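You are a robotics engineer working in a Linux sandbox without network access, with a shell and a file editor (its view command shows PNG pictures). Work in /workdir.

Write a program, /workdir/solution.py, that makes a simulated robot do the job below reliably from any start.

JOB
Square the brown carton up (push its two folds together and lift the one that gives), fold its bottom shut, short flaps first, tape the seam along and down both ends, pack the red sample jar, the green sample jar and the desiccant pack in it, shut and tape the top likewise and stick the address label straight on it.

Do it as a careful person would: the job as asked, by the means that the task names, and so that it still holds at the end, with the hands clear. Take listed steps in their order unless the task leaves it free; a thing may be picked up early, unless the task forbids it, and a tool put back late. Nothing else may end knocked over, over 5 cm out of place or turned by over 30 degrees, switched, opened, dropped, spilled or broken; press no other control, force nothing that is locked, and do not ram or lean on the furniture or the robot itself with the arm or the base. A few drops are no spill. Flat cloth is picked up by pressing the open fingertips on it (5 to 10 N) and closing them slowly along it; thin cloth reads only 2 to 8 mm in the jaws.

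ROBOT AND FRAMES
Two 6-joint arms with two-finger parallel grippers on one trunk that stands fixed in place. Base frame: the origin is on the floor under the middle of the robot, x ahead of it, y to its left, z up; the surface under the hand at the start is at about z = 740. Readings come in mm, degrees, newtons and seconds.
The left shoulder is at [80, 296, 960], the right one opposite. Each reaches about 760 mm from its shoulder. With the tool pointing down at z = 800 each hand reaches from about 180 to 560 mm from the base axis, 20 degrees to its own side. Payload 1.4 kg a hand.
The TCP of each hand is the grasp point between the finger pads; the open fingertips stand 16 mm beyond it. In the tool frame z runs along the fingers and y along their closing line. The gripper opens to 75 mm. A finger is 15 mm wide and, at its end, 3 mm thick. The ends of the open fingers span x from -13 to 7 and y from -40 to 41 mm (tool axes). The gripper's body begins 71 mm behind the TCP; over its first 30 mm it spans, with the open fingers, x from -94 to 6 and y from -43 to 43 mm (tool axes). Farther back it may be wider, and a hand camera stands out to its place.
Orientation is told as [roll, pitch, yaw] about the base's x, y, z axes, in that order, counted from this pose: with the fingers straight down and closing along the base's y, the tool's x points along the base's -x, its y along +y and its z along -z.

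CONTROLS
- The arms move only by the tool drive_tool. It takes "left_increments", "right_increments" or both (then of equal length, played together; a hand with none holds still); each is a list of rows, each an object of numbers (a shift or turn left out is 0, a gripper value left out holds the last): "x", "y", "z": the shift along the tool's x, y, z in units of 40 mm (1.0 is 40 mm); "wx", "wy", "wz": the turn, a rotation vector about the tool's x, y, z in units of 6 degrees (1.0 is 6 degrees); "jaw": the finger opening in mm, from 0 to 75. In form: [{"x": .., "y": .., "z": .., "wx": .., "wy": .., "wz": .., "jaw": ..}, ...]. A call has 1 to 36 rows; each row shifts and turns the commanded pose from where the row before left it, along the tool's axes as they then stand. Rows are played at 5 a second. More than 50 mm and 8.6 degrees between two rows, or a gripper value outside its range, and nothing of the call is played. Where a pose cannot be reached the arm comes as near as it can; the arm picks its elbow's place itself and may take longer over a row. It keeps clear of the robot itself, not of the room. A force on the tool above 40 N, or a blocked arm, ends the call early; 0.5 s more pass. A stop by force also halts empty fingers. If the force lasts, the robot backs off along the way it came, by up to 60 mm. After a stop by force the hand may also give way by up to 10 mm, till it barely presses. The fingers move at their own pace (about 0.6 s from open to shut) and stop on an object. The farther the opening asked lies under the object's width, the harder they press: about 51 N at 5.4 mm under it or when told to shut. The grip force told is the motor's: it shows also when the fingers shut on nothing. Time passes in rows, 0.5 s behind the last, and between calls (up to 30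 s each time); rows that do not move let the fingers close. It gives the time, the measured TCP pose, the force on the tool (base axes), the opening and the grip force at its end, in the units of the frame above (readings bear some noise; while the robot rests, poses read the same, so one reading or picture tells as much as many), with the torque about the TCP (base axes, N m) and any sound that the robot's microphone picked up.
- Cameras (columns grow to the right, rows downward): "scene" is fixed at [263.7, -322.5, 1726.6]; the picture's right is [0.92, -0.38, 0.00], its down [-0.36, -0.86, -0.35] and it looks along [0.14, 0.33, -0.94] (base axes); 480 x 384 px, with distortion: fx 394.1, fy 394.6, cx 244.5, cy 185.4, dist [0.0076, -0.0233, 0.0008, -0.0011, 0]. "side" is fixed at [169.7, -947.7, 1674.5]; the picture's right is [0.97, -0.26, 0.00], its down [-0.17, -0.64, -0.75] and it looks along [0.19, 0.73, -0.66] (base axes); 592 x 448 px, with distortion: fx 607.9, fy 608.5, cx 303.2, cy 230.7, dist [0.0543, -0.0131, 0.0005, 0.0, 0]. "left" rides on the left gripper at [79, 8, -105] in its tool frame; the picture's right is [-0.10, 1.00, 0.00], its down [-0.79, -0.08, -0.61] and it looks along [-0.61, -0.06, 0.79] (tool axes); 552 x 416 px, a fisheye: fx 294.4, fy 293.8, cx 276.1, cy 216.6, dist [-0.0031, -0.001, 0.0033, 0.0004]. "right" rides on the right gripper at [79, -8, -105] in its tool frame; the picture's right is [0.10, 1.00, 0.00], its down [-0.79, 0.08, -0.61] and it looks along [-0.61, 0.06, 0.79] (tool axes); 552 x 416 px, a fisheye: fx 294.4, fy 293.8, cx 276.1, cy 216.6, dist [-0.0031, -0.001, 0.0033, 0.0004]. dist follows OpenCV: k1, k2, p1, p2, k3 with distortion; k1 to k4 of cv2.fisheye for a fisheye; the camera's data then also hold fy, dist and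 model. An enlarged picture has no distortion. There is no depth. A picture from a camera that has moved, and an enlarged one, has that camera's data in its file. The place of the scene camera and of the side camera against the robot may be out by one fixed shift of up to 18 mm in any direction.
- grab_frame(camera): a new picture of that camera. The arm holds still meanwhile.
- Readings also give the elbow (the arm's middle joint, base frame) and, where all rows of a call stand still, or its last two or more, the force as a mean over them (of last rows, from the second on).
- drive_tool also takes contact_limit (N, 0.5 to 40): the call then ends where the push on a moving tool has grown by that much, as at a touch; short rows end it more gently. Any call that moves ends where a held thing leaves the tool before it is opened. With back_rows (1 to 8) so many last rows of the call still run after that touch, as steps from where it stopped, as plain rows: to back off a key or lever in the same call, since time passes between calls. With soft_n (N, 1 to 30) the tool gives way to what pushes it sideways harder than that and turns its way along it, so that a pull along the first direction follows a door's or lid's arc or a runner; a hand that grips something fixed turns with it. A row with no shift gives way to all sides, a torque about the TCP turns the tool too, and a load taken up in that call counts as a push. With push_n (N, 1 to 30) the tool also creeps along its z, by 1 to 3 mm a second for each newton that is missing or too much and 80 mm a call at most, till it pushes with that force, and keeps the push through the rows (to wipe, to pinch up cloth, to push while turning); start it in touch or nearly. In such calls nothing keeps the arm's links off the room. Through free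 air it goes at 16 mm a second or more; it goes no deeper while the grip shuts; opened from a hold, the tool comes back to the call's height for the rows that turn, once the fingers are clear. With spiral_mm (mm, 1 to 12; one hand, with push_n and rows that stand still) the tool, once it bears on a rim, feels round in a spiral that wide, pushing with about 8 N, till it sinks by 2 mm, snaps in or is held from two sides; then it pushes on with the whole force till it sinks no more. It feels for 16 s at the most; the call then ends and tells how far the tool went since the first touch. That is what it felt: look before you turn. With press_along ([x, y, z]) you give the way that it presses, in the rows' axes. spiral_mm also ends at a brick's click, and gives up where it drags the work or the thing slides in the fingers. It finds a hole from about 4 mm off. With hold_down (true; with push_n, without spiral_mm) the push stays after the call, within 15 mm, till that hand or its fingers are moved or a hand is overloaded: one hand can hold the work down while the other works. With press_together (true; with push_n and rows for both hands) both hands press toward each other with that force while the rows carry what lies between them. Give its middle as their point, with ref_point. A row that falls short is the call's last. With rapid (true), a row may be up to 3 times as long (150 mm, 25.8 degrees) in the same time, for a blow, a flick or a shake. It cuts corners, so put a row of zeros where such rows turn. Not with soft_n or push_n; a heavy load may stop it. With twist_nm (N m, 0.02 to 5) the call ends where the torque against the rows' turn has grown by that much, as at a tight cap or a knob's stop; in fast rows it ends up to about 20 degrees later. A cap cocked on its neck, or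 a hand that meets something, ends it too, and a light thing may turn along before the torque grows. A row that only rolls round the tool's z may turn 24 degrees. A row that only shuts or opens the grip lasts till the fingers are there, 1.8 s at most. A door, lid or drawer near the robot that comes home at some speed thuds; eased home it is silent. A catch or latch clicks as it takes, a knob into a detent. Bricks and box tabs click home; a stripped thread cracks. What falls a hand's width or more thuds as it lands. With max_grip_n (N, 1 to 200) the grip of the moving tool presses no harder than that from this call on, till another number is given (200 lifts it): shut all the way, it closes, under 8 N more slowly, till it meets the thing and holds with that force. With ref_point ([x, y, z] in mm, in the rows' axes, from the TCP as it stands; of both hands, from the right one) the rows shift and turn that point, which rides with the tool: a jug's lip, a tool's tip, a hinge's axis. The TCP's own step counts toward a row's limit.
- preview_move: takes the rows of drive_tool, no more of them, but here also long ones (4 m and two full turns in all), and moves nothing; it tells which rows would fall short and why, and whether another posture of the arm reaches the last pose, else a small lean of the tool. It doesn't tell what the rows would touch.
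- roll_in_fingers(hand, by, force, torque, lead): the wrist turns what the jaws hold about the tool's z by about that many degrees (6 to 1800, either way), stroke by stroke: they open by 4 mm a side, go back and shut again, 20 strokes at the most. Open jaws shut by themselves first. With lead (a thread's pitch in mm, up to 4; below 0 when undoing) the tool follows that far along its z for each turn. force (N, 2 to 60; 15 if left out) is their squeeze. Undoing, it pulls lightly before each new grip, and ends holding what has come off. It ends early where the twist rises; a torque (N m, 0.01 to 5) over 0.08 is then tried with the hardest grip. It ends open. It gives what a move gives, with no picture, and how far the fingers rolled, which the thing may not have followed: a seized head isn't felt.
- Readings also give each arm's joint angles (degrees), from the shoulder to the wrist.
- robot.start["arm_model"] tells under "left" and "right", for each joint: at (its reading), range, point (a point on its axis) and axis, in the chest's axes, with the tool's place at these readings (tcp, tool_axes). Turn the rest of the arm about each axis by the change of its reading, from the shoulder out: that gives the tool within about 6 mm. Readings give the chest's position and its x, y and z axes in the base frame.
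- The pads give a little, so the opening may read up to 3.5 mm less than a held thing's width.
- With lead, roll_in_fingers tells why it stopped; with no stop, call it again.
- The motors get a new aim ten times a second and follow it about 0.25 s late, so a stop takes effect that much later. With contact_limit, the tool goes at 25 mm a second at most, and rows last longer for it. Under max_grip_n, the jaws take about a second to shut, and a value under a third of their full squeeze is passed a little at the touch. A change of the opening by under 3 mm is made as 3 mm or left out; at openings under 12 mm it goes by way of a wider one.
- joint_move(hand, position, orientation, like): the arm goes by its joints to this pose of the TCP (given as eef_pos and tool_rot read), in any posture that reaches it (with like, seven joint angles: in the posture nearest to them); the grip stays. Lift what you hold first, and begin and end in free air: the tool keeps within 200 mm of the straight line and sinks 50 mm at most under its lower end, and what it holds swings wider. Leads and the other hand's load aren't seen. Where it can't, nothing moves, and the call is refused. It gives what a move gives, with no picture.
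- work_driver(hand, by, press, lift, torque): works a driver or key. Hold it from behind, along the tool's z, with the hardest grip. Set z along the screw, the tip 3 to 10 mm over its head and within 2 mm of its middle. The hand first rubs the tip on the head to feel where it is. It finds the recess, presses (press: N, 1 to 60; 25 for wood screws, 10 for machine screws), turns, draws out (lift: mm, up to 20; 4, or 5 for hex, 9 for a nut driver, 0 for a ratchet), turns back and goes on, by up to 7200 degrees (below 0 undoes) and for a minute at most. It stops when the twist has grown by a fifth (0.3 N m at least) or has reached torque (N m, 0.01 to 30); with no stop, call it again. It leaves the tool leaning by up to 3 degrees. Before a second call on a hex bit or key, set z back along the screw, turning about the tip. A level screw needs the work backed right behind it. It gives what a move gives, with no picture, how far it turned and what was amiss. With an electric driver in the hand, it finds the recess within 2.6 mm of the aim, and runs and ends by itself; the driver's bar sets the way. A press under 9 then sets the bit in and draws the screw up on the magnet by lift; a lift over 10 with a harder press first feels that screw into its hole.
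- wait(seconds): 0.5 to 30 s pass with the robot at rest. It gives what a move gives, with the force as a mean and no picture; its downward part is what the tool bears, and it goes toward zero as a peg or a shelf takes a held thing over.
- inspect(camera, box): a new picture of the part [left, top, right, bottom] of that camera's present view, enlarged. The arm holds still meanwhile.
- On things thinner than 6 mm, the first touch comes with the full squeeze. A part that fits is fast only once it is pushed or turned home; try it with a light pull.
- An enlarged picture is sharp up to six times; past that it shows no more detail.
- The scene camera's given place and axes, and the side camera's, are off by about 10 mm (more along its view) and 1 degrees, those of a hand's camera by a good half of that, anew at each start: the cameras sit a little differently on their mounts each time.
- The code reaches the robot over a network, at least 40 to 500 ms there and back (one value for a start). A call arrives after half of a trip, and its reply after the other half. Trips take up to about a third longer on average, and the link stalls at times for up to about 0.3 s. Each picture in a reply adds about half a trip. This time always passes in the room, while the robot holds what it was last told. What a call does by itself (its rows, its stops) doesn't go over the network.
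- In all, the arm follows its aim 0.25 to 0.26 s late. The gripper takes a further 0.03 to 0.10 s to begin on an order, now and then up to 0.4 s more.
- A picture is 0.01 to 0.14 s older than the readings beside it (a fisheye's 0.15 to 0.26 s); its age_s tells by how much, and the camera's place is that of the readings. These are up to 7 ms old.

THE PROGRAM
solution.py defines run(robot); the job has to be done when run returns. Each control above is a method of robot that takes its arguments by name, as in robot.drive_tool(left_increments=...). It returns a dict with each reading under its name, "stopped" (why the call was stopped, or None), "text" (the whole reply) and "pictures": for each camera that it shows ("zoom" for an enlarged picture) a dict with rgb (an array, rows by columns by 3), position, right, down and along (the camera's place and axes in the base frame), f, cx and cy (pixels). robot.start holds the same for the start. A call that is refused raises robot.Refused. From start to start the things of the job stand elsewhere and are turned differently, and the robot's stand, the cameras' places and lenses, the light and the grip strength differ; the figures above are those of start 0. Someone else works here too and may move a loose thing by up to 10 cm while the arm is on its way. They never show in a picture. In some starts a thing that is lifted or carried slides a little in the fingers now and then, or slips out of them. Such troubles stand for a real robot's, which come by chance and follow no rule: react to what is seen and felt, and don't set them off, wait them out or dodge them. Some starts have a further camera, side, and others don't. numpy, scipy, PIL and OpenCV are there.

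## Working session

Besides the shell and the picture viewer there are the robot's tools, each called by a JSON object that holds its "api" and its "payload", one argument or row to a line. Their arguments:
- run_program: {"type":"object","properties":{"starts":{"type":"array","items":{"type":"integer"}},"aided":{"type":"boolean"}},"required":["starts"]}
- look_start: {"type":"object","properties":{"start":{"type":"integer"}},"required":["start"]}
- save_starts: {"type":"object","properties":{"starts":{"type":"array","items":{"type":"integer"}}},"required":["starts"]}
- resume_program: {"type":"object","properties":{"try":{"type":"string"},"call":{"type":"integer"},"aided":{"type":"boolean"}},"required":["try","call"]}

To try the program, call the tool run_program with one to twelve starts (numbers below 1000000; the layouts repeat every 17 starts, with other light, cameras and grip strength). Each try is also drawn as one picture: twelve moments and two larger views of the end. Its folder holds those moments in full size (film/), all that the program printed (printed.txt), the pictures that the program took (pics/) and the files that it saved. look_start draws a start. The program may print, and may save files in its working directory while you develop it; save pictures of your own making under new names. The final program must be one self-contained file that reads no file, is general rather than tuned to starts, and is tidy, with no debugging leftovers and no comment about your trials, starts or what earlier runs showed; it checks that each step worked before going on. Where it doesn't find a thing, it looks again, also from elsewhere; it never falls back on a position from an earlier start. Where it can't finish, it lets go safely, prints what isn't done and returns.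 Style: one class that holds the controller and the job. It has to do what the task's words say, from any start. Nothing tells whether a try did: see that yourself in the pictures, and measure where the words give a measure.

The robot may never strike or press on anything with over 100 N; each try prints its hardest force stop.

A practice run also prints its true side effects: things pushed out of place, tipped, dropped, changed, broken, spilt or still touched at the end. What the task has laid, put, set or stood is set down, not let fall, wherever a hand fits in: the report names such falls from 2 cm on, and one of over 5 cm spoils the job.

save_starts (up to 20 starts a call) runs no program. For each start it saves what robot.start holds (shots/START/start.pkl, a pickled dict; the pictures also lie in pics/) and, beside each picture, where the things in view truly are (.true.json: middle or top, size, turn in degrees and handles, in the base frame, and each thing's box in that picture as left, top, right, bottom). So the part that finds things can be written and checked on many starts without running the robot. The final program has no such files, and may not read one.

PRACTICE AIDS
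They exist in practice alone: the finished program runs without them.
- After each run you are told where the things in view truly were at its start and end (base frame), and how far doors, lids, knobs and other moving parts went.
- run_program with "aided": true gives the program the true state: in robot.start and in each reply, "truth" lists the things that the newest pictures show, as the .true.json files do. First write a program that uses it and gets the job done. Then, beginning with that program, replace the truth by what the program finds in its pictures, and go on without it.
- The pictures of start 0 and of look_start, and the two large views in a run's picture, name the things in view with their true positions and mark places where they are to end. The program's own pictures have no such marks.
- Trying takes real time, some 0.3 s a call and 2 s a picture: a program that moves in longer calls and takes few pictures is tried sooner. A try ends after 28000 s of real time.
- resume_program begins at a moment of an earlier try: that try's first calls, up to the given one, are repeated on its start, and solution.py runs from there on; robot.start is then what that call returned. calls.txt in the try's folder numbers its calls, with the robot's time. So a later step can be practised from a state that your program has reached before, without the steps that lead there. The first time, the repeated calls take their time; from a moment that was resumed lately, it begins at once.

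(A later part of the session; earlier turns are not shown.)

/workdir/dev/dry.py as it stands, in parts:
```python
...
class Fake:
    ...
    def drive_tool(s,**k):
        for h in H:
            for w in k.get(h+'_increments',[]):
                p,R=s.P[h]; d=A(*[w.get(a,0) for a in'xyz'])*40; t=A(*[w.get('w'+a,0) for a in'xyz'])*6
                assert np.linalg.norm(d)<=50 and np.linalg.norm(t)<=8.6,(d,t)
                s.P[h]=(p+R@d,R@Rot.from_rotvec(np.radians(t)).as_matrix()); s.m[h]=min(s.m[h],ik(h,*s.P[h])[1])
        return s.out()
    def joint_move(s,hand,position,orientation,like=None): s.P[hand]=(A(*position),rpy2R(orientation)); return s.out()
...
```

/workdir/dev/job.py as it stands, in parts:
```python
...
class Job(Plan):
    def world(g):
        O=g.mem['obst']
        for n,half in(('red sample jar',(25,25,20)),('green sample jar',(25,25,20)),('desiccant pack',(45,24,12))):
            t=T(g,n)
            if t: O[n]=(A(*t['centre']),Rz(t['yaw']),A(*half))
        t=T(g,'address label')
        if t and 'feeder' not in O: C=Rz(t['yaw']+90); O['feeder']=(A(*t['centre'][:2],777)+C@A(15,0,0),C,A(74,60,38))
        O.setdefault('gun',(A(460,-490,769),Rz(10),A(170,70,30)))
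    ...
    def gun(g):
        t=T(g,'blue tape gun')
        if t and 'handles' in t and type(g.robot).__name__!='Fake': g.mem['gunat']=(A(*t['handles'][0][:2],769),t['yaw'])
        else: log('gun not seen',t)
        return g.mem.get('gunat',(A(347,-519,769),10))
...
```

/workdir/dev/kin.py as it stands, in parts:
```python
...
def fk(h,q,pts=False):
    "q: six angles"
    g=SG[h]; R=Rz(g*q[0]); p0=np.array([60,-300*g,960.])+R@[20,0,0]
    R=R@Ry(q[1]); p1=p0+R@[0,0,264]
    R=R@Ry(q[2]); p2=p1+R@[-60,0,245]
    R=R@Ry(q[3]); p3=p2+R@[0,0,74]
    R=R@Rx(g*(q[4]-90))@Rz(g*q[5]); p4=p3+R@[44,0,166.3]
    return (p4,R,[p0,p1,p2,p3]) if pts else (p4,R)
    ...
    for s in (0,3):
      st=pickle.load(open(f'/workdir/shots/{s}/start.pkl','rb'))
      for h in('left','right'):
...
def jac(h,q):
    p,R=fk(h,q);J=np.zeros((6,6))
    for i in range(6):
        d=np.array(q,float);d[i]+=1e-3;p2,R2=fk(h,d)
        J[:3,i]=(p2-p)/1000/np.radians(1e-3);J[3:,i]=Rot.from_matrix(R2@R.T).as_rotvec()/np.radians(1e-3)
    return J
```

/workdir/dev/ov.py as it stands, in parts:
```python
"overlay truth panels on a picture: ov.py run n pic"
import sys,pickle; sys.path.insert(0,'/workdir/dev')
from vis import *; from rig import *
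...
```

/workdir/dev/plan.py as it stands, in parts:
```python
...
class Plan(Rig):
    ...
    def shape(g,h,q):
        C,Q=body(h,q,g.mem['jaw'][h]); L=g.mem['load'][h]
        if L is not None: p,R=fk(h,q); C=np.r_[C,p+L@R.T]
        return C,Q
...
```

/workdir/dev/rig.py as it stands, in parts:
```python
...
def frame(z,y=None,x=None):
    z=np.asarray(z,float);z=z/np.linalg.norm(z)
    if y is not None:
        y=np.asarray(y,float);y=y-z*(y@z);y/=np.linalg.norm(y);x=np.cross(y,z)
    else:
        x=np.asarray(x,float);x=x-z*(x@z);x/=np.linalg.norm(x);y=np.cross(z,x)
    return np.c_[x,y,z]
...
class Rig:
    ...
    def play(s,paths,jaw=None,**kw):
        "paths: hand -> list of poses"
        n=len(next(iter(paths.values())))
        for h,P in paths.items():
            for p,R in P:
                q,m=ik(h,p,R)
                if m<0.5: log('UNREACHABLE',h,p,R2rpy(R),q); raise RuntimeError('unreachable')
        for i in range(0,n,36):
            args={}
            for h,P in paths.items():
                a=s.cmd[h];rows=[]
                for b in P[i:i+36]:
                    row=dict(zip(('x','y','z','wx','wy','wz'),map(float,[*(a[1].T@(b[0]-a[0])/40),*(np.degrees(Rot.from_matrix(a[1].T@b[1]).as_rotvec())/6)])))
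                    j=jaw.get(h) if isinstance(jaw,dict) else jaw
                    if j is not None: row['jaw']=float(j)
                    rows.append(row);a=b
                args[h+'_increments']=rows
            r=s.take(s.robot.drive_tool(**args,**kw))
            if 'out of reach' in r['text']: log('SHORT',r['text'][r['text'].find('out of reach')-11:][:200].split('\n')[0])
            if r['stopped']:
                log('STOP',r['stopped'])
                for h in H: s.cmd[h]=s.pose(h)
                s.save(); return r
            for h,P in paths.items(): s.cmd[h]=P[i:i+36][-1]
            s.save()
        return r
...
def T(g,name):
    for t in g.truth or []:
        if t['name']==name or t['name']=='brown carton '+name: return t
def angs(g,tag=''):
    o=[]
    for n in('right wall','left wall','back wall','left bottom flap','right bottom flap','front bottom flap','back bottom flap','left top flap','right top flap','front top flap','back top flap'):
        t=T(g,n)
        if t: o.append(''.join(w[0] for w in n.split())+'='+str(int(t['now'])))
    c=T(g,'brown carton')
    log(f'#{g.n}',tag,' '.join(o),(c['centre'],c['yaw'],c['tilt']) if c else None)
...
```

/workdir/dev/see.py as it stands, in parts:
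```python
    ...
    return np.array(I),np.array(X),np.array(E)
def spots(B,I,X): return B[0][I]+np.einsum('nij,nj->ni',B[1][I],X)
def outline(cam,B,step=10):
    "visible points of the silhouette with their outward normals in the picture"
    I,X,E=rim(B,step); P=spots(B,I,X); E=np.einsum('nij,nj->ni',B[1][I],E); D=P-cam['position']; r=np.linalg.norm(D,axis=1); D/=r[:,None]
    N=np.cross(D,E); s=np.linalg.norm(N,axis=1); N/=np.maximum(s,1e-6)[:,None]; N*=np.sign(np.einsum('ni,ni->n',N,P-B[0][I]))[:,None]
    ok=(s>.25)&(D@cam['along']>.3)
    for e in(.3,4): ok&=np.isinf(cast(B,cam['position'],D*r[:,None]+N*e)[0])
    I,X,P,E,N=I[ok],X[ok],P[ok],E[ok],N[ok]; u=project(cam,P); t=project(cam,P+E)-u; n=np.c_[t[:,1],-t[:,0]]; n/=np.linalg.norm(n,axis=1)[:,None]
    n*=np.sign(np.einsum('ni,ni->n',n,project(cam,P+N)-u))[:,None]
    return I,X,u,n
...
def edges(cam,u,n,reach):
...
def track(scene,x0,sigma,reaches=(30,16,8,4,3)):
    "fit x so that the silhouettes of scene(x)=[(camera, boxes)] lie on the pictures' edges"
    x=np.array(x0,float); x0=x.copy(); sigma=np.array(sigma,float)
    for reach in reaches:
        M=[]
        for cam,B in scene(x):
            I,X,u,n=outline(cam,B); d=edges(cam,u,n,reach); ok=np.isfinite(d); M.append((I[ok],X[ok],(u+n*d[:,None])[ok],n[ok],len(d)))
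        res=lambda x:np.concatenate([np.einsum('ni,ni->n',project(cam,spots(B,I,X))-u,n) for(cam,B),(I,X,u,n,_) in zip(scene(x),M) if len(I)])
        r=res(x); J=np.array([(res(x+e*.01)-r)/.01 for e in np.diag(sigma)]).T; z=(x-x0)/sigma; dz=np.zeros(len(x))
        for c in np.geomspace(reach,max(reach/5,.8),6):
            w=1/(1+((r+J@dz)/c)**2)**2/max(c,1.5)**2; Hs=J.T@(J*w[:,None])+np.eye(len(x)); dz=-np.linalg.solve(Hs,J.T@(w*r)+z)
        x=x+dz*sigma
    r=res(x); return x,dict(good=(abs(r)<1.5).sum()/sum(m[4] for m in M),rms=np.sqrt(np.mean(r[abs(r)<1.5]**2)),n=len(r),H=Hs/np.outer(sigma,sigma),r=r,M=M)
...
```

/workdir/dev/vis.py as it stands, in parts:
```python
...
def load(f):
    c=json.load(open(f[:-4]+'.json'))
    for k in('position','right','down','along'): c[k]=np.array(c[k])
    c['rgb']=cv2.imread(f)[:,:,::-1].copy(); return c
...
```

View /tmp/m.png

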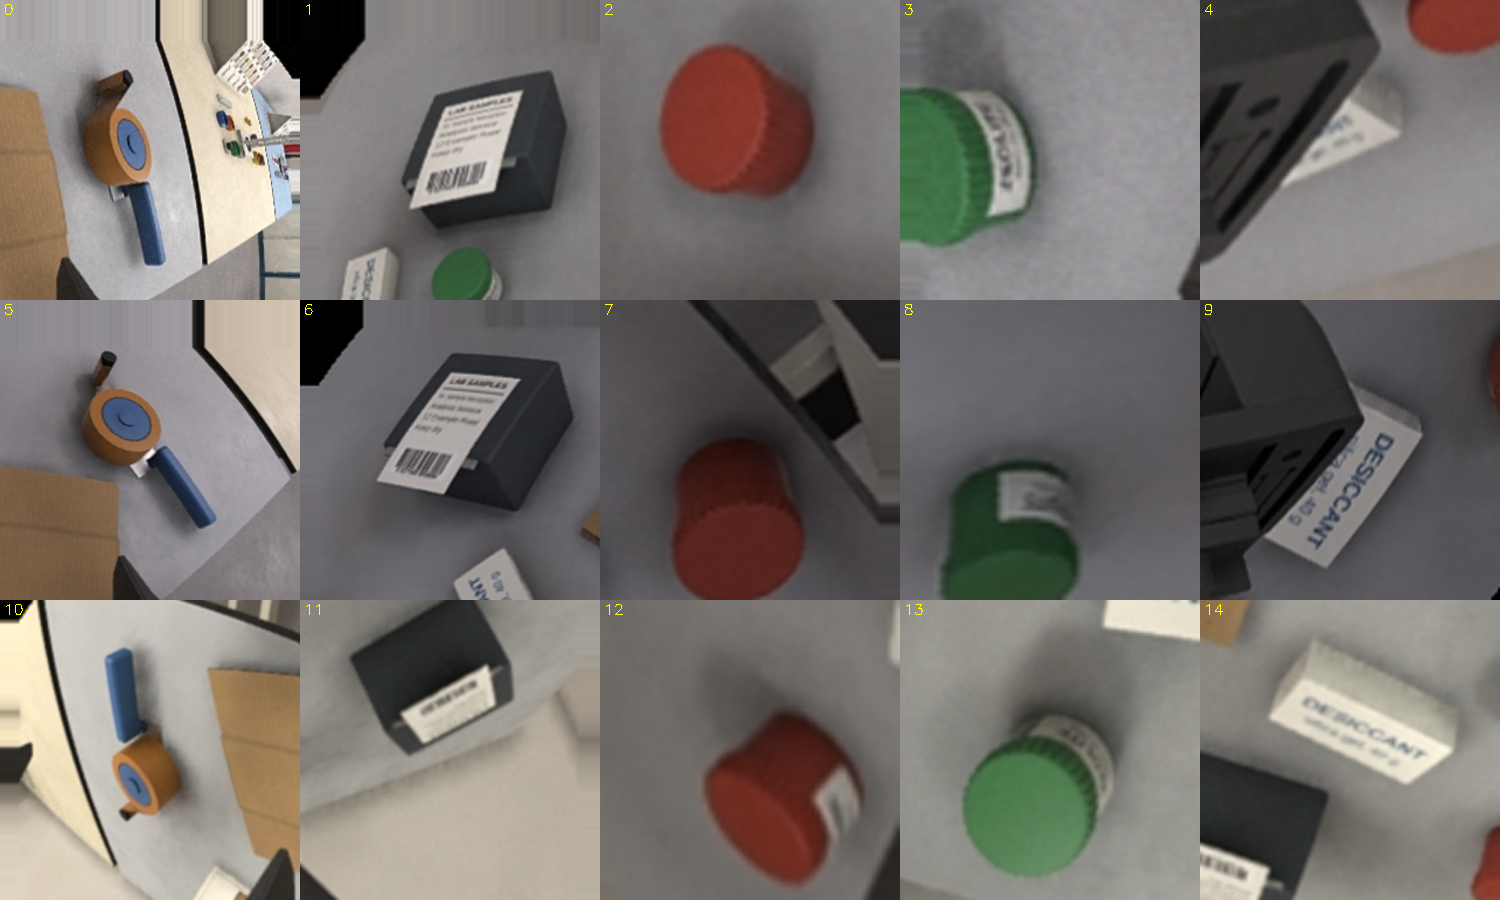

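```bash
mkdir -p /workdir/src; cd /workdir; cat > src/a_head.py <<'E'
"""Erect, pack, tape and label a carton with two soft-jointed arms.

Lengths are in mm, angles in degrees, forces in N, all in the base frame.  A waypoint is
(position, axes, wrench): where the tool is to stand and what it is to exert there.  The joints
are springs, so a wrench is made by commanding them past the waypoint.  A set of boxes is
(centres, axes, half sizes).
"""
import warnings

import cv2
import numpy as np
from scipy.ndimage import map_coordinates
from scipy.spatial import cKDTree
from scipy.spatial.transform import Rotation

LEFT, RIGHT = HANDS = ('left', 'right')
OTHER = {LEFT: RIGHT, RIGHT: LEFT}
SIDE = {LEFT: 1, RIGHT: -1}
JOINT_LOW = np.array([-148., -88, 2, -88, 2, -118])
JOINT_HIGH = np.array([173., 118, 175, 88, 178, 118])
STIFFNESS = np.array([80., 80, 80, 10, 10, 10])
DOWN = np.diag([-1., 1, -1])
EX, EY, EZ = np.eye(3)
TIP = np.array([-3., 0, 16])
TABLE = 740.
CARD = 3.4


def vec(*values):
    return np.array(values, float)


def cs(angle):
    return np.cos(np.radians(angle)), np.sin(np.radians(angle))


def rx(angle):
    c, s = cs(angle)
    return np.array([[1, 0, 0], [0, c, -s], [0, s, c]])


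def ry(angle):
    c, s = cs(angle)
    return np.array([[c, 0, s], [0, 1, 0], [-s, 0, c]])


def rz(angle):
    c, s = cs(angle)
    return np.array([[c, -s, 0], [s, c, 0], [0, 0, 1]])


def turned(rotvec):
    return Rotation.from_rotvec(np.radians(rotvec)).as_matrix()


def rotvec(axes):
    return np.degrees(Rotation.from_matrix(axes).as_rotvec())


def norm(v):
    return np.linalg.norm(v, axis=-1)


def wrap(angle, period=360):
    return (angle + period / 2) % period - period / 2


def aim(heading, pitch, roll=0):
    """Tool axes that point along a heading, pitched up from straight down."""
    return rz(heading) @ ry(-pitch) @ DOWN @ rz(roll)


def way(point, axes, force=(0, 0, 0), at=TIP, torque=(0, 0, 0)):
    """Waypoint that puts the tool's point `at` on `point` and exerts `force` there."""
    arm = axes @ at
    return point - arm, axes, np.r_[force, np.cross(arm / 1000, force) + torque]


def shifted(waypoint, shift):
    return (waypoint[0] + shift, *waypoint[1:])


def box(centre, heading, half):
    return vec(centre), rz(heading)[None], vec(half)


def forward(hand, q):
    """Tool position and axes, and the joints' places and axes."""
    g = -SIDE[hand]
    base = rz(g * q[0])
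    shoulder = vec(60, -300 * g, 960) + base[:, 0] * 20
    elbow = shoulder + base @ ry(q[1]) @ (0, 0, 264)
    wrist = elbow + base @ ry(q[1] + q[2]) @ (-60, 0, 245)
    bent = base @ ry(q[1] + q[2] + q[3])
    neck = wrist + bent[:, 2] * 74
    axes = bent @ rx(g * (q[4] - 90)) @ rz(g * q[5])
    places = np.array([vec(60, -300 * g, 960), shoulder, elbow, wrist, neck, neck])
    pins = np.array([g * EZ, base[:, 1], base[:, 1], base[:, 1], g * bent[:, 0], g * axes[:, 2]])
    return neck + axes @ (44, 0, 166.3), axes, places, pins


def inverse(hand, position, axes):
    """Joint angles for a tool pose, and how many mm of reach are left."""
    g = -SIDE[hand]
    neck = position - axes @ (44, 0, 166.3) - (60, -300 * g, 960)
    heading = np.degrees(np.arctan2(neck[1], neck[0]))
    local = rz(-heading) @ axes
    pitch = (np.degrees(np.arctan2(local[0, 2], local[2, 2])) + 60) % 360 - 60
    sway = -np.degrees(np.arcsin(np.clip(local[1, 2], -1, 1)))
    rest = (ry(pitch) @ rx(sway)).T @ local
    out, up = np.hypot(*neck[:2]) - 20 - 74 * cs(pitch)[1], neck[2] - 74 * cs(pitch)[0]
    span, fore = np.hypot(out, up), np.hypot(245, 60)
    bend = np.arccos(np.clip((span ** 2 - 264 ** 2 - fore ** 2) / (2 * 264 * fore), -1, 1))
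    lift = np.degrees(np.arctan2(out, up) - np.arctan2(fore * np.sin(bend), 264 + fore * np.cos(bend)))
    elbow = np.degrees(bend + np.arctan2(60, 245))
    roll = np.degrees(np.arctan2(rest[1, 0], rest[0, 0]))
    return vec(g * heading, lift, elbow, pitch - lift - elbow, 90 + g * sway, g * roll), 264 + fore - span


def panels(centre, axes, shear, flaps):
    """The carton's twelve boards.  Its x runs along the seam and its z along the tube;
    flaps[end][wall] counts the walls at -y, +x, +y, -x, and end 1 is at +z."""
    slant = vec(-cs(shear)[0], cs(shear)[1], 0) * 80
    corners = [-115 * EX - slant, 115 * EX - slant, 115 * EX + slant, -115 * EX + slant]
    boards = []
    for k in range(4):
        a, b = corners[k], corners[(k + 1) % 4]
        length, middle, rise = norm(b - a), (a + b) / 2, (50.5, 47)[k % 2]
        along = (b - a) / length
        out = vec(along[1], -along[0], 0)
        boards.append((middle + out * CARD / 2, np.c_[along, out, EZ], (length / 2, CARD / 2, rise)))
        for end, z in enumerate((-EZ, EZ)):
            c, s = cs(flaps[end][k])
            free, face = z * c - out * s, out * c + z * s
            boards.append((middle + z * rise + free * 40 + face * CARD / 2, np.c_[along, face, free],
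                           (length / 2 - 3, CARD / 2, 40)))
    centres, frames, halves = map(np.array, zip(*boards))
    return centre + centres @ axes.T, axes @ frames, halves


def distance(points, boxes):
    """Signed distance from each point to the nearest box."""
    over = abs((points[None] - boxes[0][:, None]) @ boxes[1]) - boxes[2][:, None]
    return (norm(np.maximum(over, 0)) + np.minimum(over.max(2), 0)).min(0)


def cast(boxes, eye, rays):
    """How many ray lengths from the eye each ray meets its first box, and which."""
    origin = np.einsum('bi,bij->bj', eye - boxes[0], boxes[1])[:, None]
    local = rays @ boxes[1] + 1e-12
    a, b = (-boxes[2][:, None] - origin) / local, (boxes[2][:, None] - origin) / local
    enter, leave = np.minimum(a, b).max(2), np.maximum(a, b).min(2)
    hits = np.where((enter <= leave) & (enter > 0), enter, np.inf)
    return hits.min(0), hits.argmin(0)


def project(camera, points):
    local = (points - camera['position']) @ camera['axes']
    k = camera.get('dist', np.zeros(5))
    if camera.get('model') == 'fisheye':
        radius = np.maximum(norm(local[..., :2]), 1e-9)
        t = np.arctan2(radius, local[..., 2])
        flat = local[..., :2] * (t * np.polyval([*k[::-1], 1], t * t) / radius)[..., None]
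    else:
        flat = np.clip(local[..., :2] / np.maximum(local[..., 2:], 1), -1.5, 1.5)
        x, y = flat[..., 0], flat[..., 1]
        r2 = x * x + y * y
        skew = np.stack([2 * k[2] * x * y + k[3] * (r2 + 2 * x * x), k[2] * (r2 + 2 * y * y) + 2 * k[3] * x * y], -1)
        flat = flat * np.polyval([k[4], k[1], k[0], 1], r2)[..., None] + skew
    return flat * (camera['f'], camera.get('fy', camera['f'])) + (camera['cx'], camera['cy'])


def sample(image, pixels):
    return map_coordinates(image, [pixels[..., 1], pixels[..., 0]], order=1, cval=np.nan)


def ramp(value, low, high):
    return np.clip((value - low) / (high - low), 0, 1)


E
cat > src/b_arm.py <<'E'
class Packer:
    """The arm controller, the vision and the job."""

    def __init__(self, robot):
        self.robot = robot
        self.reading = robot.start
        self.given = {name: {k: v for k, v in picture.items() if k != 'rgb'} | {'size': picture['rgb'].shape[1::-1]}
                      for name, picture in robot.start['pictures'].items()}
        self.offset = {hand: np.zeros(6) for hand in HANDS}
        self.mount = {name: np.zeros(6) for name in (*HANDS, 'scene')}
        self.jaw = {hand: robot.start[hand + '_grip_width'] for hand in HANDS}
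        self.load = {hand: np.zeros((0, 3)) for hand in HANDS}
        self.things = {'anything': box((500, 0, TABLE), 0, (400, 700, 80))}
        self.place = {}
        self.clouds = {}
        self.random = np.random.default_rng(0)
        self.command, self.target = {}, {}
        self.resync()

    # ---- readings and motion

    def joints(self, hand):
        return np.delete(vec(*self.reading[hand + '_joint angles']), 2)

    def pose(self, hand):
        return forward(hand, self.joints(hand) + self.offset[hand])[:2]

    def point(self, hand, at=TIP):
        position, axes = self.pose(hand)
        return position + axes @ at

    def width(self, hand):
        return self.reading[hand + '_grip_width']

    def resync(self):
        """After a stop the commanded pose of both hands is the measured one."""
        for hand in HANDS:
            self.command[hand] = self.joints(hand)
            self.target[hand] = (*self.pose(hand), np.zeros(6))

    def solve(self, hand, waypoint):
        """Joint command for a waypoint, and its margin to the arm's limits."""
        position, axes, wrench = waypoint
        q, spare = inverse(hand, position, axes)
        command = q - self.offset[hand]
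        margin = min((command - JOINT_LOW).min(), (JOINT_HIGH - command).min(), spare)
        if wrench.any():
            _, _, places, pins = forward(hand, q)
            torque = np.cross(pins, position - places) @ wrench[:3] / 1000 + pins @ wrench[3:]
            command = command + np.degrees(torque / STIFFNESS)
        return command, min(margin, (command - JOINT_LOW).min(), (JOINT_HIGH - command).min(), command[2] - 20)

    def drive(self, **arguments):
        self.reading = self.robot.drive_tool(**arguments)
        if self.reading['stopped']:
            self.resync()
            raise RuntimeError(self.reading['stopped'])

    def play(self, paths, jaw=None):
        """Play equally long lists of joint commands."""
        jaw = jaw if isinstance(jaw, dict) else dict.fromkeys(paths, jaw)
        for first in range(0, len(next(iter(paths.values()))), 36):
            arguments = {}
            for hand, path in paths.items():
                poses = [forward(hand, q)[:2] for q in (self.command[hand], *path[first:first + 36])]
                rows = [dict(zip(('x', 'y', 'z', 'wx', 'wy', 'wz'),
                                 np.r_[(b[0] - a[0]) @ a[1] / 40, rotvec(a[1].T @ b[1]) / 6].tolist()))
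                        for a, b in zip(poses, poses[1:])]
                if jaw.get(hand) is not None:
                    self.jaw[hand] = rows[0]['jaw'] = float(jaw[hand])
                arguments[hand + '_increments'] = rows
                self.command[hand] = path[first:first + 36][-1]
            self.drive(**arguments)

    @staticmethod
    def rows_between(hand, q0, q1, step, turn):
        a, b = forward(hand, q0), forward(hand, q1)
        return max(norm(b[0] - a[0]) / step, norm(rotvec(a[1].T @ b[1])) / turn)

    def move(self, paths, step=15, turn=6, hold=0, jaw=None):
        """Take the hands together through their waypoints along straight lines."""
        paths = {hand: path if isinstance(path, list) else [path] for hand, path in paths.items()}
        commands = {hand: [] for hand in paths}
        for leg in zip(*paths.values()):
            ends = {hand: (self.target[hand], end) for hand, end in zip(paths, leg)}
            count = 1 + int(max(max(norm(b[0] - a[0]) / step, norm(rotvec(a[1].T @ b[1])) / turn,
                                    self.rows_between(hand, self.solve(hand, a)[0], self.solve(hand, b)[0], 2 * step, 6))
                                for hand, (a, b) in ends.items()))
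            for hand, (a, b) in ends.items():
                swing = rotvec(a[1].T @ b[1])
                for f in np.arange(1, count + 1) / count:
                    q, margin = self.solve(hand, (a[0] + (b[0] - a[0]) * f, a[1] @ turned(swing * f),
                                                  a[2] + (b[2] - a[2]) * f))
                    if margin < 0:
                        self.resync_targets()
                        raise RuntimeError(f'the {hand} hand cannot reach {b[0].round()}')
                    commands[hand].append(q)
                self.target[hand] = b
        self.play({hand: path + path[-1:] * hold for hand, path in commands.items()}, jaw)

    def resync_targets(self):
        for hand in HANDS:
            self.target[hand] = (*forward(hand, self.command[hand] + self.offset[hand])[:2], np.zeros(6))

    def nudge(self, hand, shift, **options):
        """Move by a shift, and stop pushing."""
        self.move({hand: (self.target[hand][0] + shift, self.target[hand][1], np.zeros(6))}, **options)

    def grip(self, hand, opening, **options):
        self.jaw[hand] = opening
        self.drive(**{hand + '_increments': [{'jaw': float(opening)}] * 2}, **options)

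    # ---- clearance and routes

    def cloud(self, opening):
        """Points on the hand's surface, in the tool frame."""
        opening = 5 * round(opening / 5)
        if opening not in self.clouds:
            points = []
            for z in (16, 6, -6, -18, -32, -45, -58):
                heel = np.interp(-z, [-16, 8, 27, 38, 45], [-8, -33, -57, -79, -100])
                half = opening / 2 + np.interp(-z, [-16, 4, 25, 60], [3, 7, 25, 25])
                points += [(x, y, z) for x in np.linspace(heel, 2, 2 + int(-heel / 22))
                           for y in {half, -half, opening / 2, -opening / 2}]
            points += [(x, y, z) for x in np.linspace(-94, 6, 6) for y in np.linspace(-48, 48, 5) for z in (-71, -101)]
            points += [(33 * cs(a)[0] - 44, 33 * cs(a)[1], z) for z in (-120, -145, -170) for a in range(0, 360, 45)]
            points += [(x, y, z) for x in (65, 95) for y in (-22, 22) for z in (-95, -125)]
            points += [(79 - 100 * f, 0, -115 - 20 * f) for f in np.linspace(0, 1, 6)]
            self.clouds[opening] = np.array(points)
        return self.clouds[opening]

    def body(self, hand, q, opening=None, skip=0):
        """Centres and radii that cover hand, load and arm, less the last `skip` mm of the fingers."""
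        position, axes, places, _ = forward(hand, q)
        cloud = self.cloud(self.jaw[hand] if opening is None else opening)
        cloud = position + np.r_[cloud[cloud[:, 2] <= 16 - skip], self.load[hand]] @ axes.T
        arm = np.concatenate([np.linspace(places[k], places[k + 1], n, endpoint=False)
                              for k, n in ((1, 5), (2, 6), (3, 2))] + [places[4:5]])
        return np.r_[cloud, arm], np.r_[np.zeros(len(cloud)), np.full(len(arm), 42.)]

    @staticmethod
    def apart(a, b):
        """Clearance between two bodies."""
        thick = b[1] > 0
        return min((cKDTree(b[0][~thick]).query(a[0])[0] - a[1]).min(),
                   (cKDTree(b[0][thick]).query(a[0])[0] - a[1]).min() - 42) - 8

    def gaps(self, body, things):
        """Clearance of a body to the table, to the robot's own stand and to each thing."""
        points, radii = body
        stand = np.minimum(np.hypot(points[:, 0] + 55, points[:, 1]) - 35,
                           distance(points, box((35, 0, 660), 0, (125, 450, 200))))
        return vec((points[:, 2] - radii).min() - TABLE, (stand - radii).min(),
                   *[(distance(points, thing) - radii).min() for thing in things])

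    def route(self, hand, goal, margin=25):
        """Joint waypoints of a free path; near its ends it may be as tight as they are."""
        other = self.body(OTHER[hand], self.joints(OTHER[hand]) + self.offset[OTHER[hand]])
        start, weight = self.command[hand], vec(8, 8, 6, 4, 3, 2)

        def gaps(q):
            body = self.body(hand, q + self.offset[hand])
            return np.r_[self.gaps(body, self.things.values()), self.apart(body, other)]

        def free(q):
            lengths = norm((q - [start, goal]) * weight)
            if lengths.min() > 25 and ((q < JOINT_LOW + 2).any() or (q > JOINT_HIGH - 2).any() or q[2] < 20):
                return False
            return (gaps(q) >= np.minimum(margin, (ends - 3 + .1 * lengths[:, None]).min(0))).all()

        def clear(path):
            for a, b in zip(path, path[1:]):
                count = int(norm((b - a) * weight) / 20) + 1
                if not all(free(a + (b - a) * (i + 1) / count) for i in self.random.permutation(count)):
                    return False
            return True

        ends = np.array([gaps(start), gaps(goal)])
        if clear([start, goal]):
            return [start, goal]
        best, shortest = None, np.inf
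        for k in range(2500):
            spread = self.random.uniform(30, 150 + k / 3) / weight / 2
            shares = ([self.random.random()], [.1, .9], [0, .5, 1])[k % 3 if k > 300 else k % 2]
            path = [start, *[start + (goal - start) * f + self.random.normal(size=6) * spread for f in shares], goal]
            length = norm(np.diff(path, axis=0) * weight).sum()
            if length < shortest and all(map(free, path[1:-1])) and clear(path):
                best, shortest = path, length
            if best and k > 120:
                return best
        raise RuntimeError(f'no free way for the {hand} hand')

    def transit(self, hand, waypoint, jaw=None, step=40):
        """Go through free air to a waypoint."""
        goal, margin = self.solve(hand, waypoint)
        if margin < 0:
            raise RuntimeError(f'the {hand} hand cannot reach {waypoint[0].round()}')
        if jaw is not None:
            self.jaw[hand] = max(jaw, self.jaw[hand])
        path, commands = self.route(hand, goal), []
        for a, b in zip(path, path[1:]):
            probe = np.linspace(a, b, 13)
            count = 1 + int(12 * max(self.rows_between(hand, u, v, step, 8) for u, v in zip(probe, probe[1:])))
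            commands += [*np.linspace(a, b, count + 1)[1:], b]
        self.target[hand] = waypoint
        self.play({hand: commands}, jaw)

    def park(self, hand):
        """Take a hand out of the scene camera's view of the table."""
        self.transit(hand, way(vec(215, 450 * SIDE[hand], 1000), aim(45 * SIDE[hand], 25)))

    def anchor(self, hand):
        """Make the robot's own commanded pose equal to ours."""
        position, axes = forward(hand, self.command[hand])[:2]
        angles = Rotation.from_matrix(axes @ DOWN).as_euler('xyz', degrees=True)
        self.reading = self.robot.joint_move(hand=hand, position=position.tolist(), orientation=angles.tolist(),
                                             like=np.insert(self.command[hand], 2, 0).tolist())

E
cat > src/c_see.py <<'E'
    # ---- cameras

    def shoot(self, name, centre=None, radius=0):
        """A new picture as log brightness and two log colour ratios; enlarged about a point if given."""
        if centre is None:
            reply = self.robot.grab_frame(camera=name)
        else:
            camera = self.view(self.given[name] | {'name': name})
            middle, size = project(camera, centre), vec(*camera['size'])
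            half = np.minimum(radius * camera['f'] / norm(centre - camera['position']) * size / size[1], size / 2)
            middle = np.clip(middle, half, size - half)
            reply = self.robot.inspect(camera=name, box=np.r_[middle - half, middle + half].round().astype(int).tolist())
        picture = reply['pictures'][name if centre is None else 'zoom']
        return self.develop(picture, name, self.joints(name) if name in HANDS else None)

    @staticmethod
    def develop(picture, name, joints):
        red, green, blue = np.log(cv2.GaussianBlur(picture['rgb'].astype(np.float32), (0, 0), .7) + 4).transpose(2, 0, 1)
        light, warm, green = (red + green + blue) / 3, red - blue, green - (red + blue) / 2
        grey = (abs(warm) < .3) & (abs(green) < .2) & (light > np.percentile(light, 30))
        return picture | {'name': name, 'joints': joints, 'light': light,
                          'warm': warm - np.median(warm[grey]), 'green': green - np.median(green[grey])}

    def view(self, picture):
        """The picture with its camera where the calibration says that it truly is."""
        name, position = picture['name'], vec(*picture['position'])
        axes = np.c_[picture['right'], picture['down'], picture['along']]
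        if name in HANDS:
            read, true = (forward(name, picture['joints'] + offset) for offset in (0, self.offset[name]))
            turn = true[1] @ read[1].T
            position, axes = true[0] + turn @ (position - read[0]), turn @ axes
        mount = self.mount[name]
        return picture | {'position': position + axes @ mount[:3], 'axes': axes @ turned(mount[3:])}

    @staticmethod
    def rim(boxes, spacing):
        """Points along the boards' long edges: board, place and direction in the board's frame."""
        index, places, directions = [], [], []
        for i, half in enumerate(boxes[2]):
            for axis in (0, 2):
                count = int(2 * half[axis] / spacing)
                for face, end in ((1, 1), (1, -1), (-1, 1), (-1, -1)):
                    place = np.full((count, 3), float(end))
                    place[:, axis], place[:, 1] = (np.arange(count) + .5) / count * 2 - 1, face
                    index.append(np.full(count, i))
                    places.append(place * half)
                    directions.append(np.tile(np.eye(3)[axis], (count, 1)))
        return map(np.concatenate, (index, places, directions))

    @staticmethod
    def spots(boxes, index, places):
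        return boxes[0][index] + np.einsum('nij,nj->ni', boxes[1][index], places)

    def outline(self, camera, boxes, spacing=10):
        """Points of the boards' silhouette, their pixels and their outward normals."""
        index, places, directions = self.rim(boxes, spacing)
        points = self.spots(boxes, index, places)
        directions = np.einsum('nij,nj->ni', boxes[1][index], directions)
        rays = points - camera['position']
        out = np.cross(rays / norm(rays)[:, None], directions)
        keep = (norm(out) > .25) & (rays @ camera['axes'][:, 2] > .3 * norm(rays))
        out *= (np.sign((out * (points - boxes[0][index])).sum(1)) / np.maximum(norm(out), 1e-6))[:, None]
        for beyond in (.3, 4):
            keep &= np.isinf(cast(boxes, camera['position'], rays + out * beyond)[0])
        pixels = project(camera, points)
        normals = (project(camera, points + directions) - pixels)[:, ::-1] * (1, -1)
        normals *= (np.sign((normals * (project(camera, points + out) - pixels)).sum(1)) / (norm(normals) + 1e-9))[:, None]
        return index[keep], places[keep], pixels[keep], normals[keep]

    @staticmethod
    def border(camera, pixels, normals, reach):
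        """How far along each normal card gives way to grey; nan where it does not."""
        t = np.arange(-reach - 5, reach + 5.1, .5)
        lines = pixels[:, None] + normals[:, None] * t[:, None]
        warm, light = sample(camera['warm'], lines), sample(camera['light'], lines)
        inside = warm[(warm > .35) & (warm < 1)]
        if len(inside) < 20:
            return np.full(len(pixels), np.nan)
        warm = warm / np.median(inside)
        lit = light > np.nanpercentile(light[:, -6:], 70) - .85
        k = np.arange(9, len(t) - 10)
        edge = ((warm[:, k] > .5) & (warm[:, k + 1] <= .5) & (abs(warm[:, k - 8] - 1.1) < .45) & (warm[:, k + 9] < .33)
                & lit[:, k + 6] & lit[:, k + 9])
        i, j = np.arange(len(pixels)), k[np.where(edge, abs(t[k]), np.inf).argmin(1)]
        return np.where(edge.any(1), t[j] + .5 * (warm[i, j] - .5) / (warm[i, j] - warm[i, j + 1] + 1e-9), np.nan)

    def track(self, scene, prior, sigma, reaches=(30, 16, 8, 4, 3)):
        """Fit x so that the silhouettes of scene(x), a list of (camera, boxes), lie on the pictures'
        edges.  Returns x and for each picture the share of its silhouette that agrees."""
        x, sigma = vec(*prior), vec(*sigma)

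        def misses(x):
            return [((project(camera, self.spots(boxes, index, places)) - pixels) * normals).sum(1)
                    for (camera, boxes), (index, places, pixels, normals) in zip(scene(x), matches)]

        for reach in reaches:
            matches, counts = [], []
            for camera, boxes in scene(x):
                index, places, pixels, normals = self.outline(camera, boxes)
                shift = self.border(camera, pixels, normals, reach)
                found = np.isfinite(shift)
                matches.append([a[found] for a in (index, places, pixels + normals * shift[:, None], normals)])
                counts.append(max(len(found), 1))
            miss = np.concatenate(misses(x))
            slope = np.array([np.concatenate(misses(x + .01 * e)) - miss for e in np.diag(sigma)]).T / .01
            change = np.zeros(len(x))
            for scale in np.geomspace(reach, max(reach / 5, .8), 6):
                weight = (1 + ((miss + slope @ change) / scale) ** 2) ** -2 / max(scale, 1.5) ** 2
                change = -np.linalg.solve(slope.T @ (slope * weight[:, None]) + np.eye(len(x)),
                                          slope.T @ (weight * miss) + (x - prior) / sigma)
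            x = x + change * sigma
        return x, vec(*[(abs(miss) < 2).sum() / count for miss, count in zip(misses(x), counts)])

    @staticmethod
    def overhead(camera, centre, half, height, scale):
        """The picture redrawn on a level plane, with x down the rows and y along the columns."""
        x, y = (centre[k] + scale * np.arange(-int(half[k] / scale), int(half[k] / scale) + 1) for k in (0, 1))
        points = np.stack(np.broadcast_arrays(x[:, None], y[None], height), -1)
        pixels = project(camera, points)
        light, warm, green = (sample(camera[k], pixels).astype(np.float32) for k in ('light', 'warm', 'green'))
        grey = (abs(warm) < .15) & (abs(green) < .1) & (light > np.nanpercentile(light, 25))
        light = light - (np.median(light[grey]) if grey.any() else 0)
        colours = {'card': ramp(warm, .25, .45) * ramp(warm, 1.05, .85) * ramp(green, -.2, -.1),
                   'orange': ramp(warm, .85, 1.1) * ramp(green, -.25, -.1),
                   'red': ramp(warm, .5, .8) * ramp(green, -.15, -.3),
                   'green': ramp(green, .15, .3),
                   'blue': ramp(warm, -.35, -.55) * ramp(light, -1.3, -1),
                   'white': ramp(light, .08, .22) * ramp(abs(warm), .4, .25),
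                   'dark': ramp(light, -.45, -.7) * ramp(warm, .4, .25)}
        return points, {name: np.nan_to_num(image).astype(np.float32) for name, image in colours.items()}

    def match(self, camera, centre, half, height, parts, headings, scale=1.5, without=()):
        """Best place and heading of a flat template, and its score of at most 1.  Each part is
        (colour, weight, x, y, half length, half width); a half width of None makes a disc."""
        points, colours = self.overhead(camera, centre, half, height, scale)
        for boxes in without:
            hidden = np.isfinite(cast(boxes, camera['position'], points.reshape(-1, 3) - camera['position'])[0])
            colours = {name: image * ~hidden.reshape(image.shape) for name, image in colours.items()}
        size = int(max(np.hypot(abs(p[2]) + p[4], abs(p[3]) + (p[5] or p[4])) for p in parts) / scale) + 1
        u, v = np.mgrid[-size:size + 1, -size:size + 1] * scale

        def score(heading):
            c, s = cs(heading)
            kernels = {part[0]: 0 for part in parts}
            for colour, weight, x, y, length, width in parts:
                a, b = c * u + s * v - x, c * v - s * u - y
                depth = length - np.hypot(a, b) if width is None else np.minimum(length - abs(a), width - abs(b))
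                kernels[colour] += weight * ramp(depth, -scale / 2, scale / 2).astype(np.float32)
            total = sum(cv2.filter2D(colours[name], -1, kernel, borderType=cv2.BORDER_CONSTANT)
                        for name, kernel in kernels.items())
            total = cv2.GaussianBlur(total, (0, 0), 1.5) / sum(np.maximum(k, 0).sum() for k in kernels.values())
            return total.max(), heading, points[np.unravel_index(total.argmax(), total.shape)][:2]

        best = max(map(score, headings), key=lambda result: result[0])
        if len(headings) > 1:
            step = headings[1] - headings[0]
            best = max(map(score, best[1] + step * np.linspace(-.8, .8, 9)), key=lambda result: result[0])
        return vec(*best[2], best[1]), best[0]

    # ---- finding things

    @staticmethod
    def lying(x, y, heading, shear=2, flaps=np.zeros((2, 4))):
        """The carton on its front wall, its tube along the heading."""
        return panels(vec(x, y, TABLE + CARD + 80 * cs(shear)[1]), rz(heading) @ np.c_[EY, EZ, EX], shear, flaps)

    def search_flat(self, camera):
        """Rough place of the flat carton; its two slots tell which way round it lies."""
        parts = [('card', 2, 0, 0, 130, 195), ('card', -1, 0, 0, 150, 215)]
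        place, score = self.match(camera, (480, -150), (380, 480), TABLE + 8, parts, range(-90, 90, 5), 4)
        if score < .5:
            raise RuntimeError('the flat carton is not in view')
        place = self.track(lambda x: [(camera, self.lying(*x))], place, (20, 20, 5), (12, 6, 3))[0]

        def slot(side):
            lines = np.array([[(x, 35 * side + y, 0) for y in (-12, 0, 12)] for x in (-120, -100, -80, 80, 100, 120)])
            light = sample(camera['light'], project(camera, vec(*place[:2], TABLE + 8) + lines @ rz(place[2]).T))
            return np.nanmean(light @ (1, -2, 1))

        return vec(*place[:2], wrap(place[2] + 180 * (slot(-1) > slot(1))))

    def vantage_points(self, hand, place, count):
        """Widely differing postures from which a hand's camera sees the flat carton."""
        centre, found = vec(*place[:2], TABLE), []
        other = self.body(OTHER[hand], self.joints(OTHER[hand]))
        corners = centre + np.array([(x, y, 0) for x in (-130, 130) for y in (-195, 195)]) @ rz(place[2]).T
        for _ in range(20000):
            heading, pitch, roll, away, nod = self.random.uniform((0, 0, 0, 330, 5), (360, 55, 360, 470, 18))
            lens = aim(heading, pitch, roll)
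            eye = centre - lens[:, 2] * away
            lens = lens @ ry(-nod)
            seen = (corners - eye) @ lens
            if (abs(np.degrees(np.arctan2(seen[:, :2], seen[:, 2:]))) > (38, 48)).any():
                continue
            waypoint = way(eye, lens @ ry(37.7), at=vec(79, 0, -105))
            q, margin = self.solve(hand, waypoint)
            if margin > 8:
                body = self.body(hand, q, 0)
                if min(*self.gaps(body, self.things.values()), self.apart(body, other)) > 40:
                    found.append((q, waypoint))
            if len(found) == 150:
                break
        chosen = found[:1]
        while len(chosen) < count:
            chosen.append(max(found, key=lambda a: min(norm(a[0] - b[0]) for b in chosen)))
        return [waypoint for q, waypoint in sorted(chosen, key=lambda a: a[0][5])]

    def adjust(self, pictures, place):
        """Fit joint offsets, camera mounts and the flat carton's place to the pictures."""
        def scene(x):
            self.offset = {LEFT: x[3:9], RIGHT: x[9:15]}
            self.mount = {LEFT: x[15:21], RIGHT: x[21:27], 'scene': x[27:]}
            boxes = self.lying(*x[:3])
            return [(self.view(picture), boxes) for picture in pictures]

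        sigma = [30, 30, 3] + [.8, 1, 1.5, 3, 3, 3] * 2 + [4, 4, 5, .5, .5, .5] * 2 + [14, 14, 18, 1, 1, 1]
        x, shares = self.track(scene, np.r_[place, np.zeros(30)], sigma, (60, 45, 30, 16, 8, 4, 3, 3))
        scene(x)
        self.resync_targets()
        return x[:3], shares

    def calibrate(self):
        """Find the readings' and the cameras' errors with the flat carton as the target."""
        for hand in (RIGHT, LEFT):
            self.park(hand)
            self.anchor(hand)
        for _ in range(3):
            place = self.search_flat(self.view(self.shoot('scene')))
            self.things['placard'] = box((max(690, place[0] + 170) + 150, -100, 900), 0, (150, 600, 200))
            pictures = []
            for hand in HANDS:
                for waypoint in self.vantage_points(hand, place, 7):
                    self.transit(hand, waypoint, jaw=0, step=45)
                    pictures.append(self.shoot(hand))
                self.park(hand)
            pictures.append(self.shoot('scene', vec(*place[:2], TABLE), 290))
            self.flat, shares = self.adjust(pictures, place)
            if np.sort(shares)[1] > .4 and shares[-1] > .5:
                return
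        raise RuntimeError('the cameras could not be calibrated')

    def find(self, name, camera, near=None):
        """Place (x, y, heading) of a jar, the desiccant pack, the label or the tape gun, or None."""
        jar = TABLE + 30, [(name, 1.5, 0, 0, 25, None), (name, -.5, 0, 0, 40, None)], [0], .45
        height, parts, headings, least = {
            'red': jar, 'green': jar,
            'pack': (TABLE + 22, [('white', 2, 0, 0, 45, 24), ('white', -1, 0, 0, 57, 36)], range(0, 180, 6), .45),
            'label': (TABLE + 75, [('white', 2, 0, 0, 57, 38), ('white', -1, 0, 0, 69, 50),
                                   ('dark', .5, 26, 0, 60, 59), ('dark', -.5, 0, 0, 57, 38)], range(-60, 60, 4), .45),
            'gun': (TABLE + 50, [('blue', 3, 2, 0, 62, 11), ('blue', 1, 129.5, 26.5, 33, None),
                                 ('orange', .5, 129.5, 26.5, 54, None), ('orange', -.5, 129.5, 26.5, 33, None)],
                    range(-60, 100, 4), .5)}[name]
        centre, half = ((480, -530), (330, 260)) if name == 'gun' else ((500, 130), (320, 330))
        if near is not None:
            centre, half = near[:2], (300, 300) if name == 'gun' else (170, 170)
        without = [self.things[key] for key in ('feeder', 'placard') if name == 'pack' and key in self.things]
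        place, score = self.match(camera, centre, half, height, parts, headings, without=without)
        return place if score > least else None

    def note(self, name, place):
        """Remember where a thing is, also as an obstacle."""
        self.place[name] = place
        ahead, half = {'label': ((14, 0, 0), (73, 60, 38)), 'pack': ((0, 0, 0), (45, 24, 12)),
                       'gun': ((94, 17, 0), (155, 64, 30))}.get(name, ((0, 0, 0), (24, 24, 20)))
        centre = vec(*place[:2], TABLE + half[2]) + rz(place[2]) @ ahead
        self.things['feeder' if name == 'label' else name] = box(centre, place[2], half)

    def look_from_above(self, hand, spot, height=290):
        """A picture from a hand's camera above a spot on the table."""
        options = [way(vec(*spot[:2], TABLE + height) - rz(heading) @ (back, 0, 0), aim(heading, pitch), at=vec(79, 0, -105))
                   for pitch, back in ((-15, 30), (-8, 70), (0, 110), (10, 160), (20, 220))
                   for heading in np.degrees(np.arctan2(spot[1] - 300 * SIDE[hand], spot[0] - 60)) + vec(0, 90, -90)]
        self.transit(hand, next((w for w in options if self.solve(hand, w)[1] > 3), options[-3]), jaw=75)
        return self.view(self.shoot(hand))

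    def survey(self):
        """Find the label, the goods and the gun, from the scene camera and else from the hands."""
        missing = ['label', 'red', 'green', 'pack', 'gun']
        looks = [(None, None), (RIGHT, (480, -520)), (LEFT, (470, 170)), (LEFT, (400, 270)), (LEFT, (520, 60)),
                 (RIGHT, (400, -560)), (RIGHT, (550, -460))]
        for hand, spot in looks:
            wanted = [name for name in missing if (name == 'gun') == (hand == RIGHT)]
            if wanted:
                camera = self.look_from_above(hand, spot, 350) if hand else self.view(self.shoot('scene', vec(490, 140, TABLE), 330))
                for name in wanted:
                    place = self.find(name, camera) if name != 'pack' or 'label' not in missing else None
                    if place is not None:
                        self.note(name, place)
                        missing.remove(name)
        if missing:
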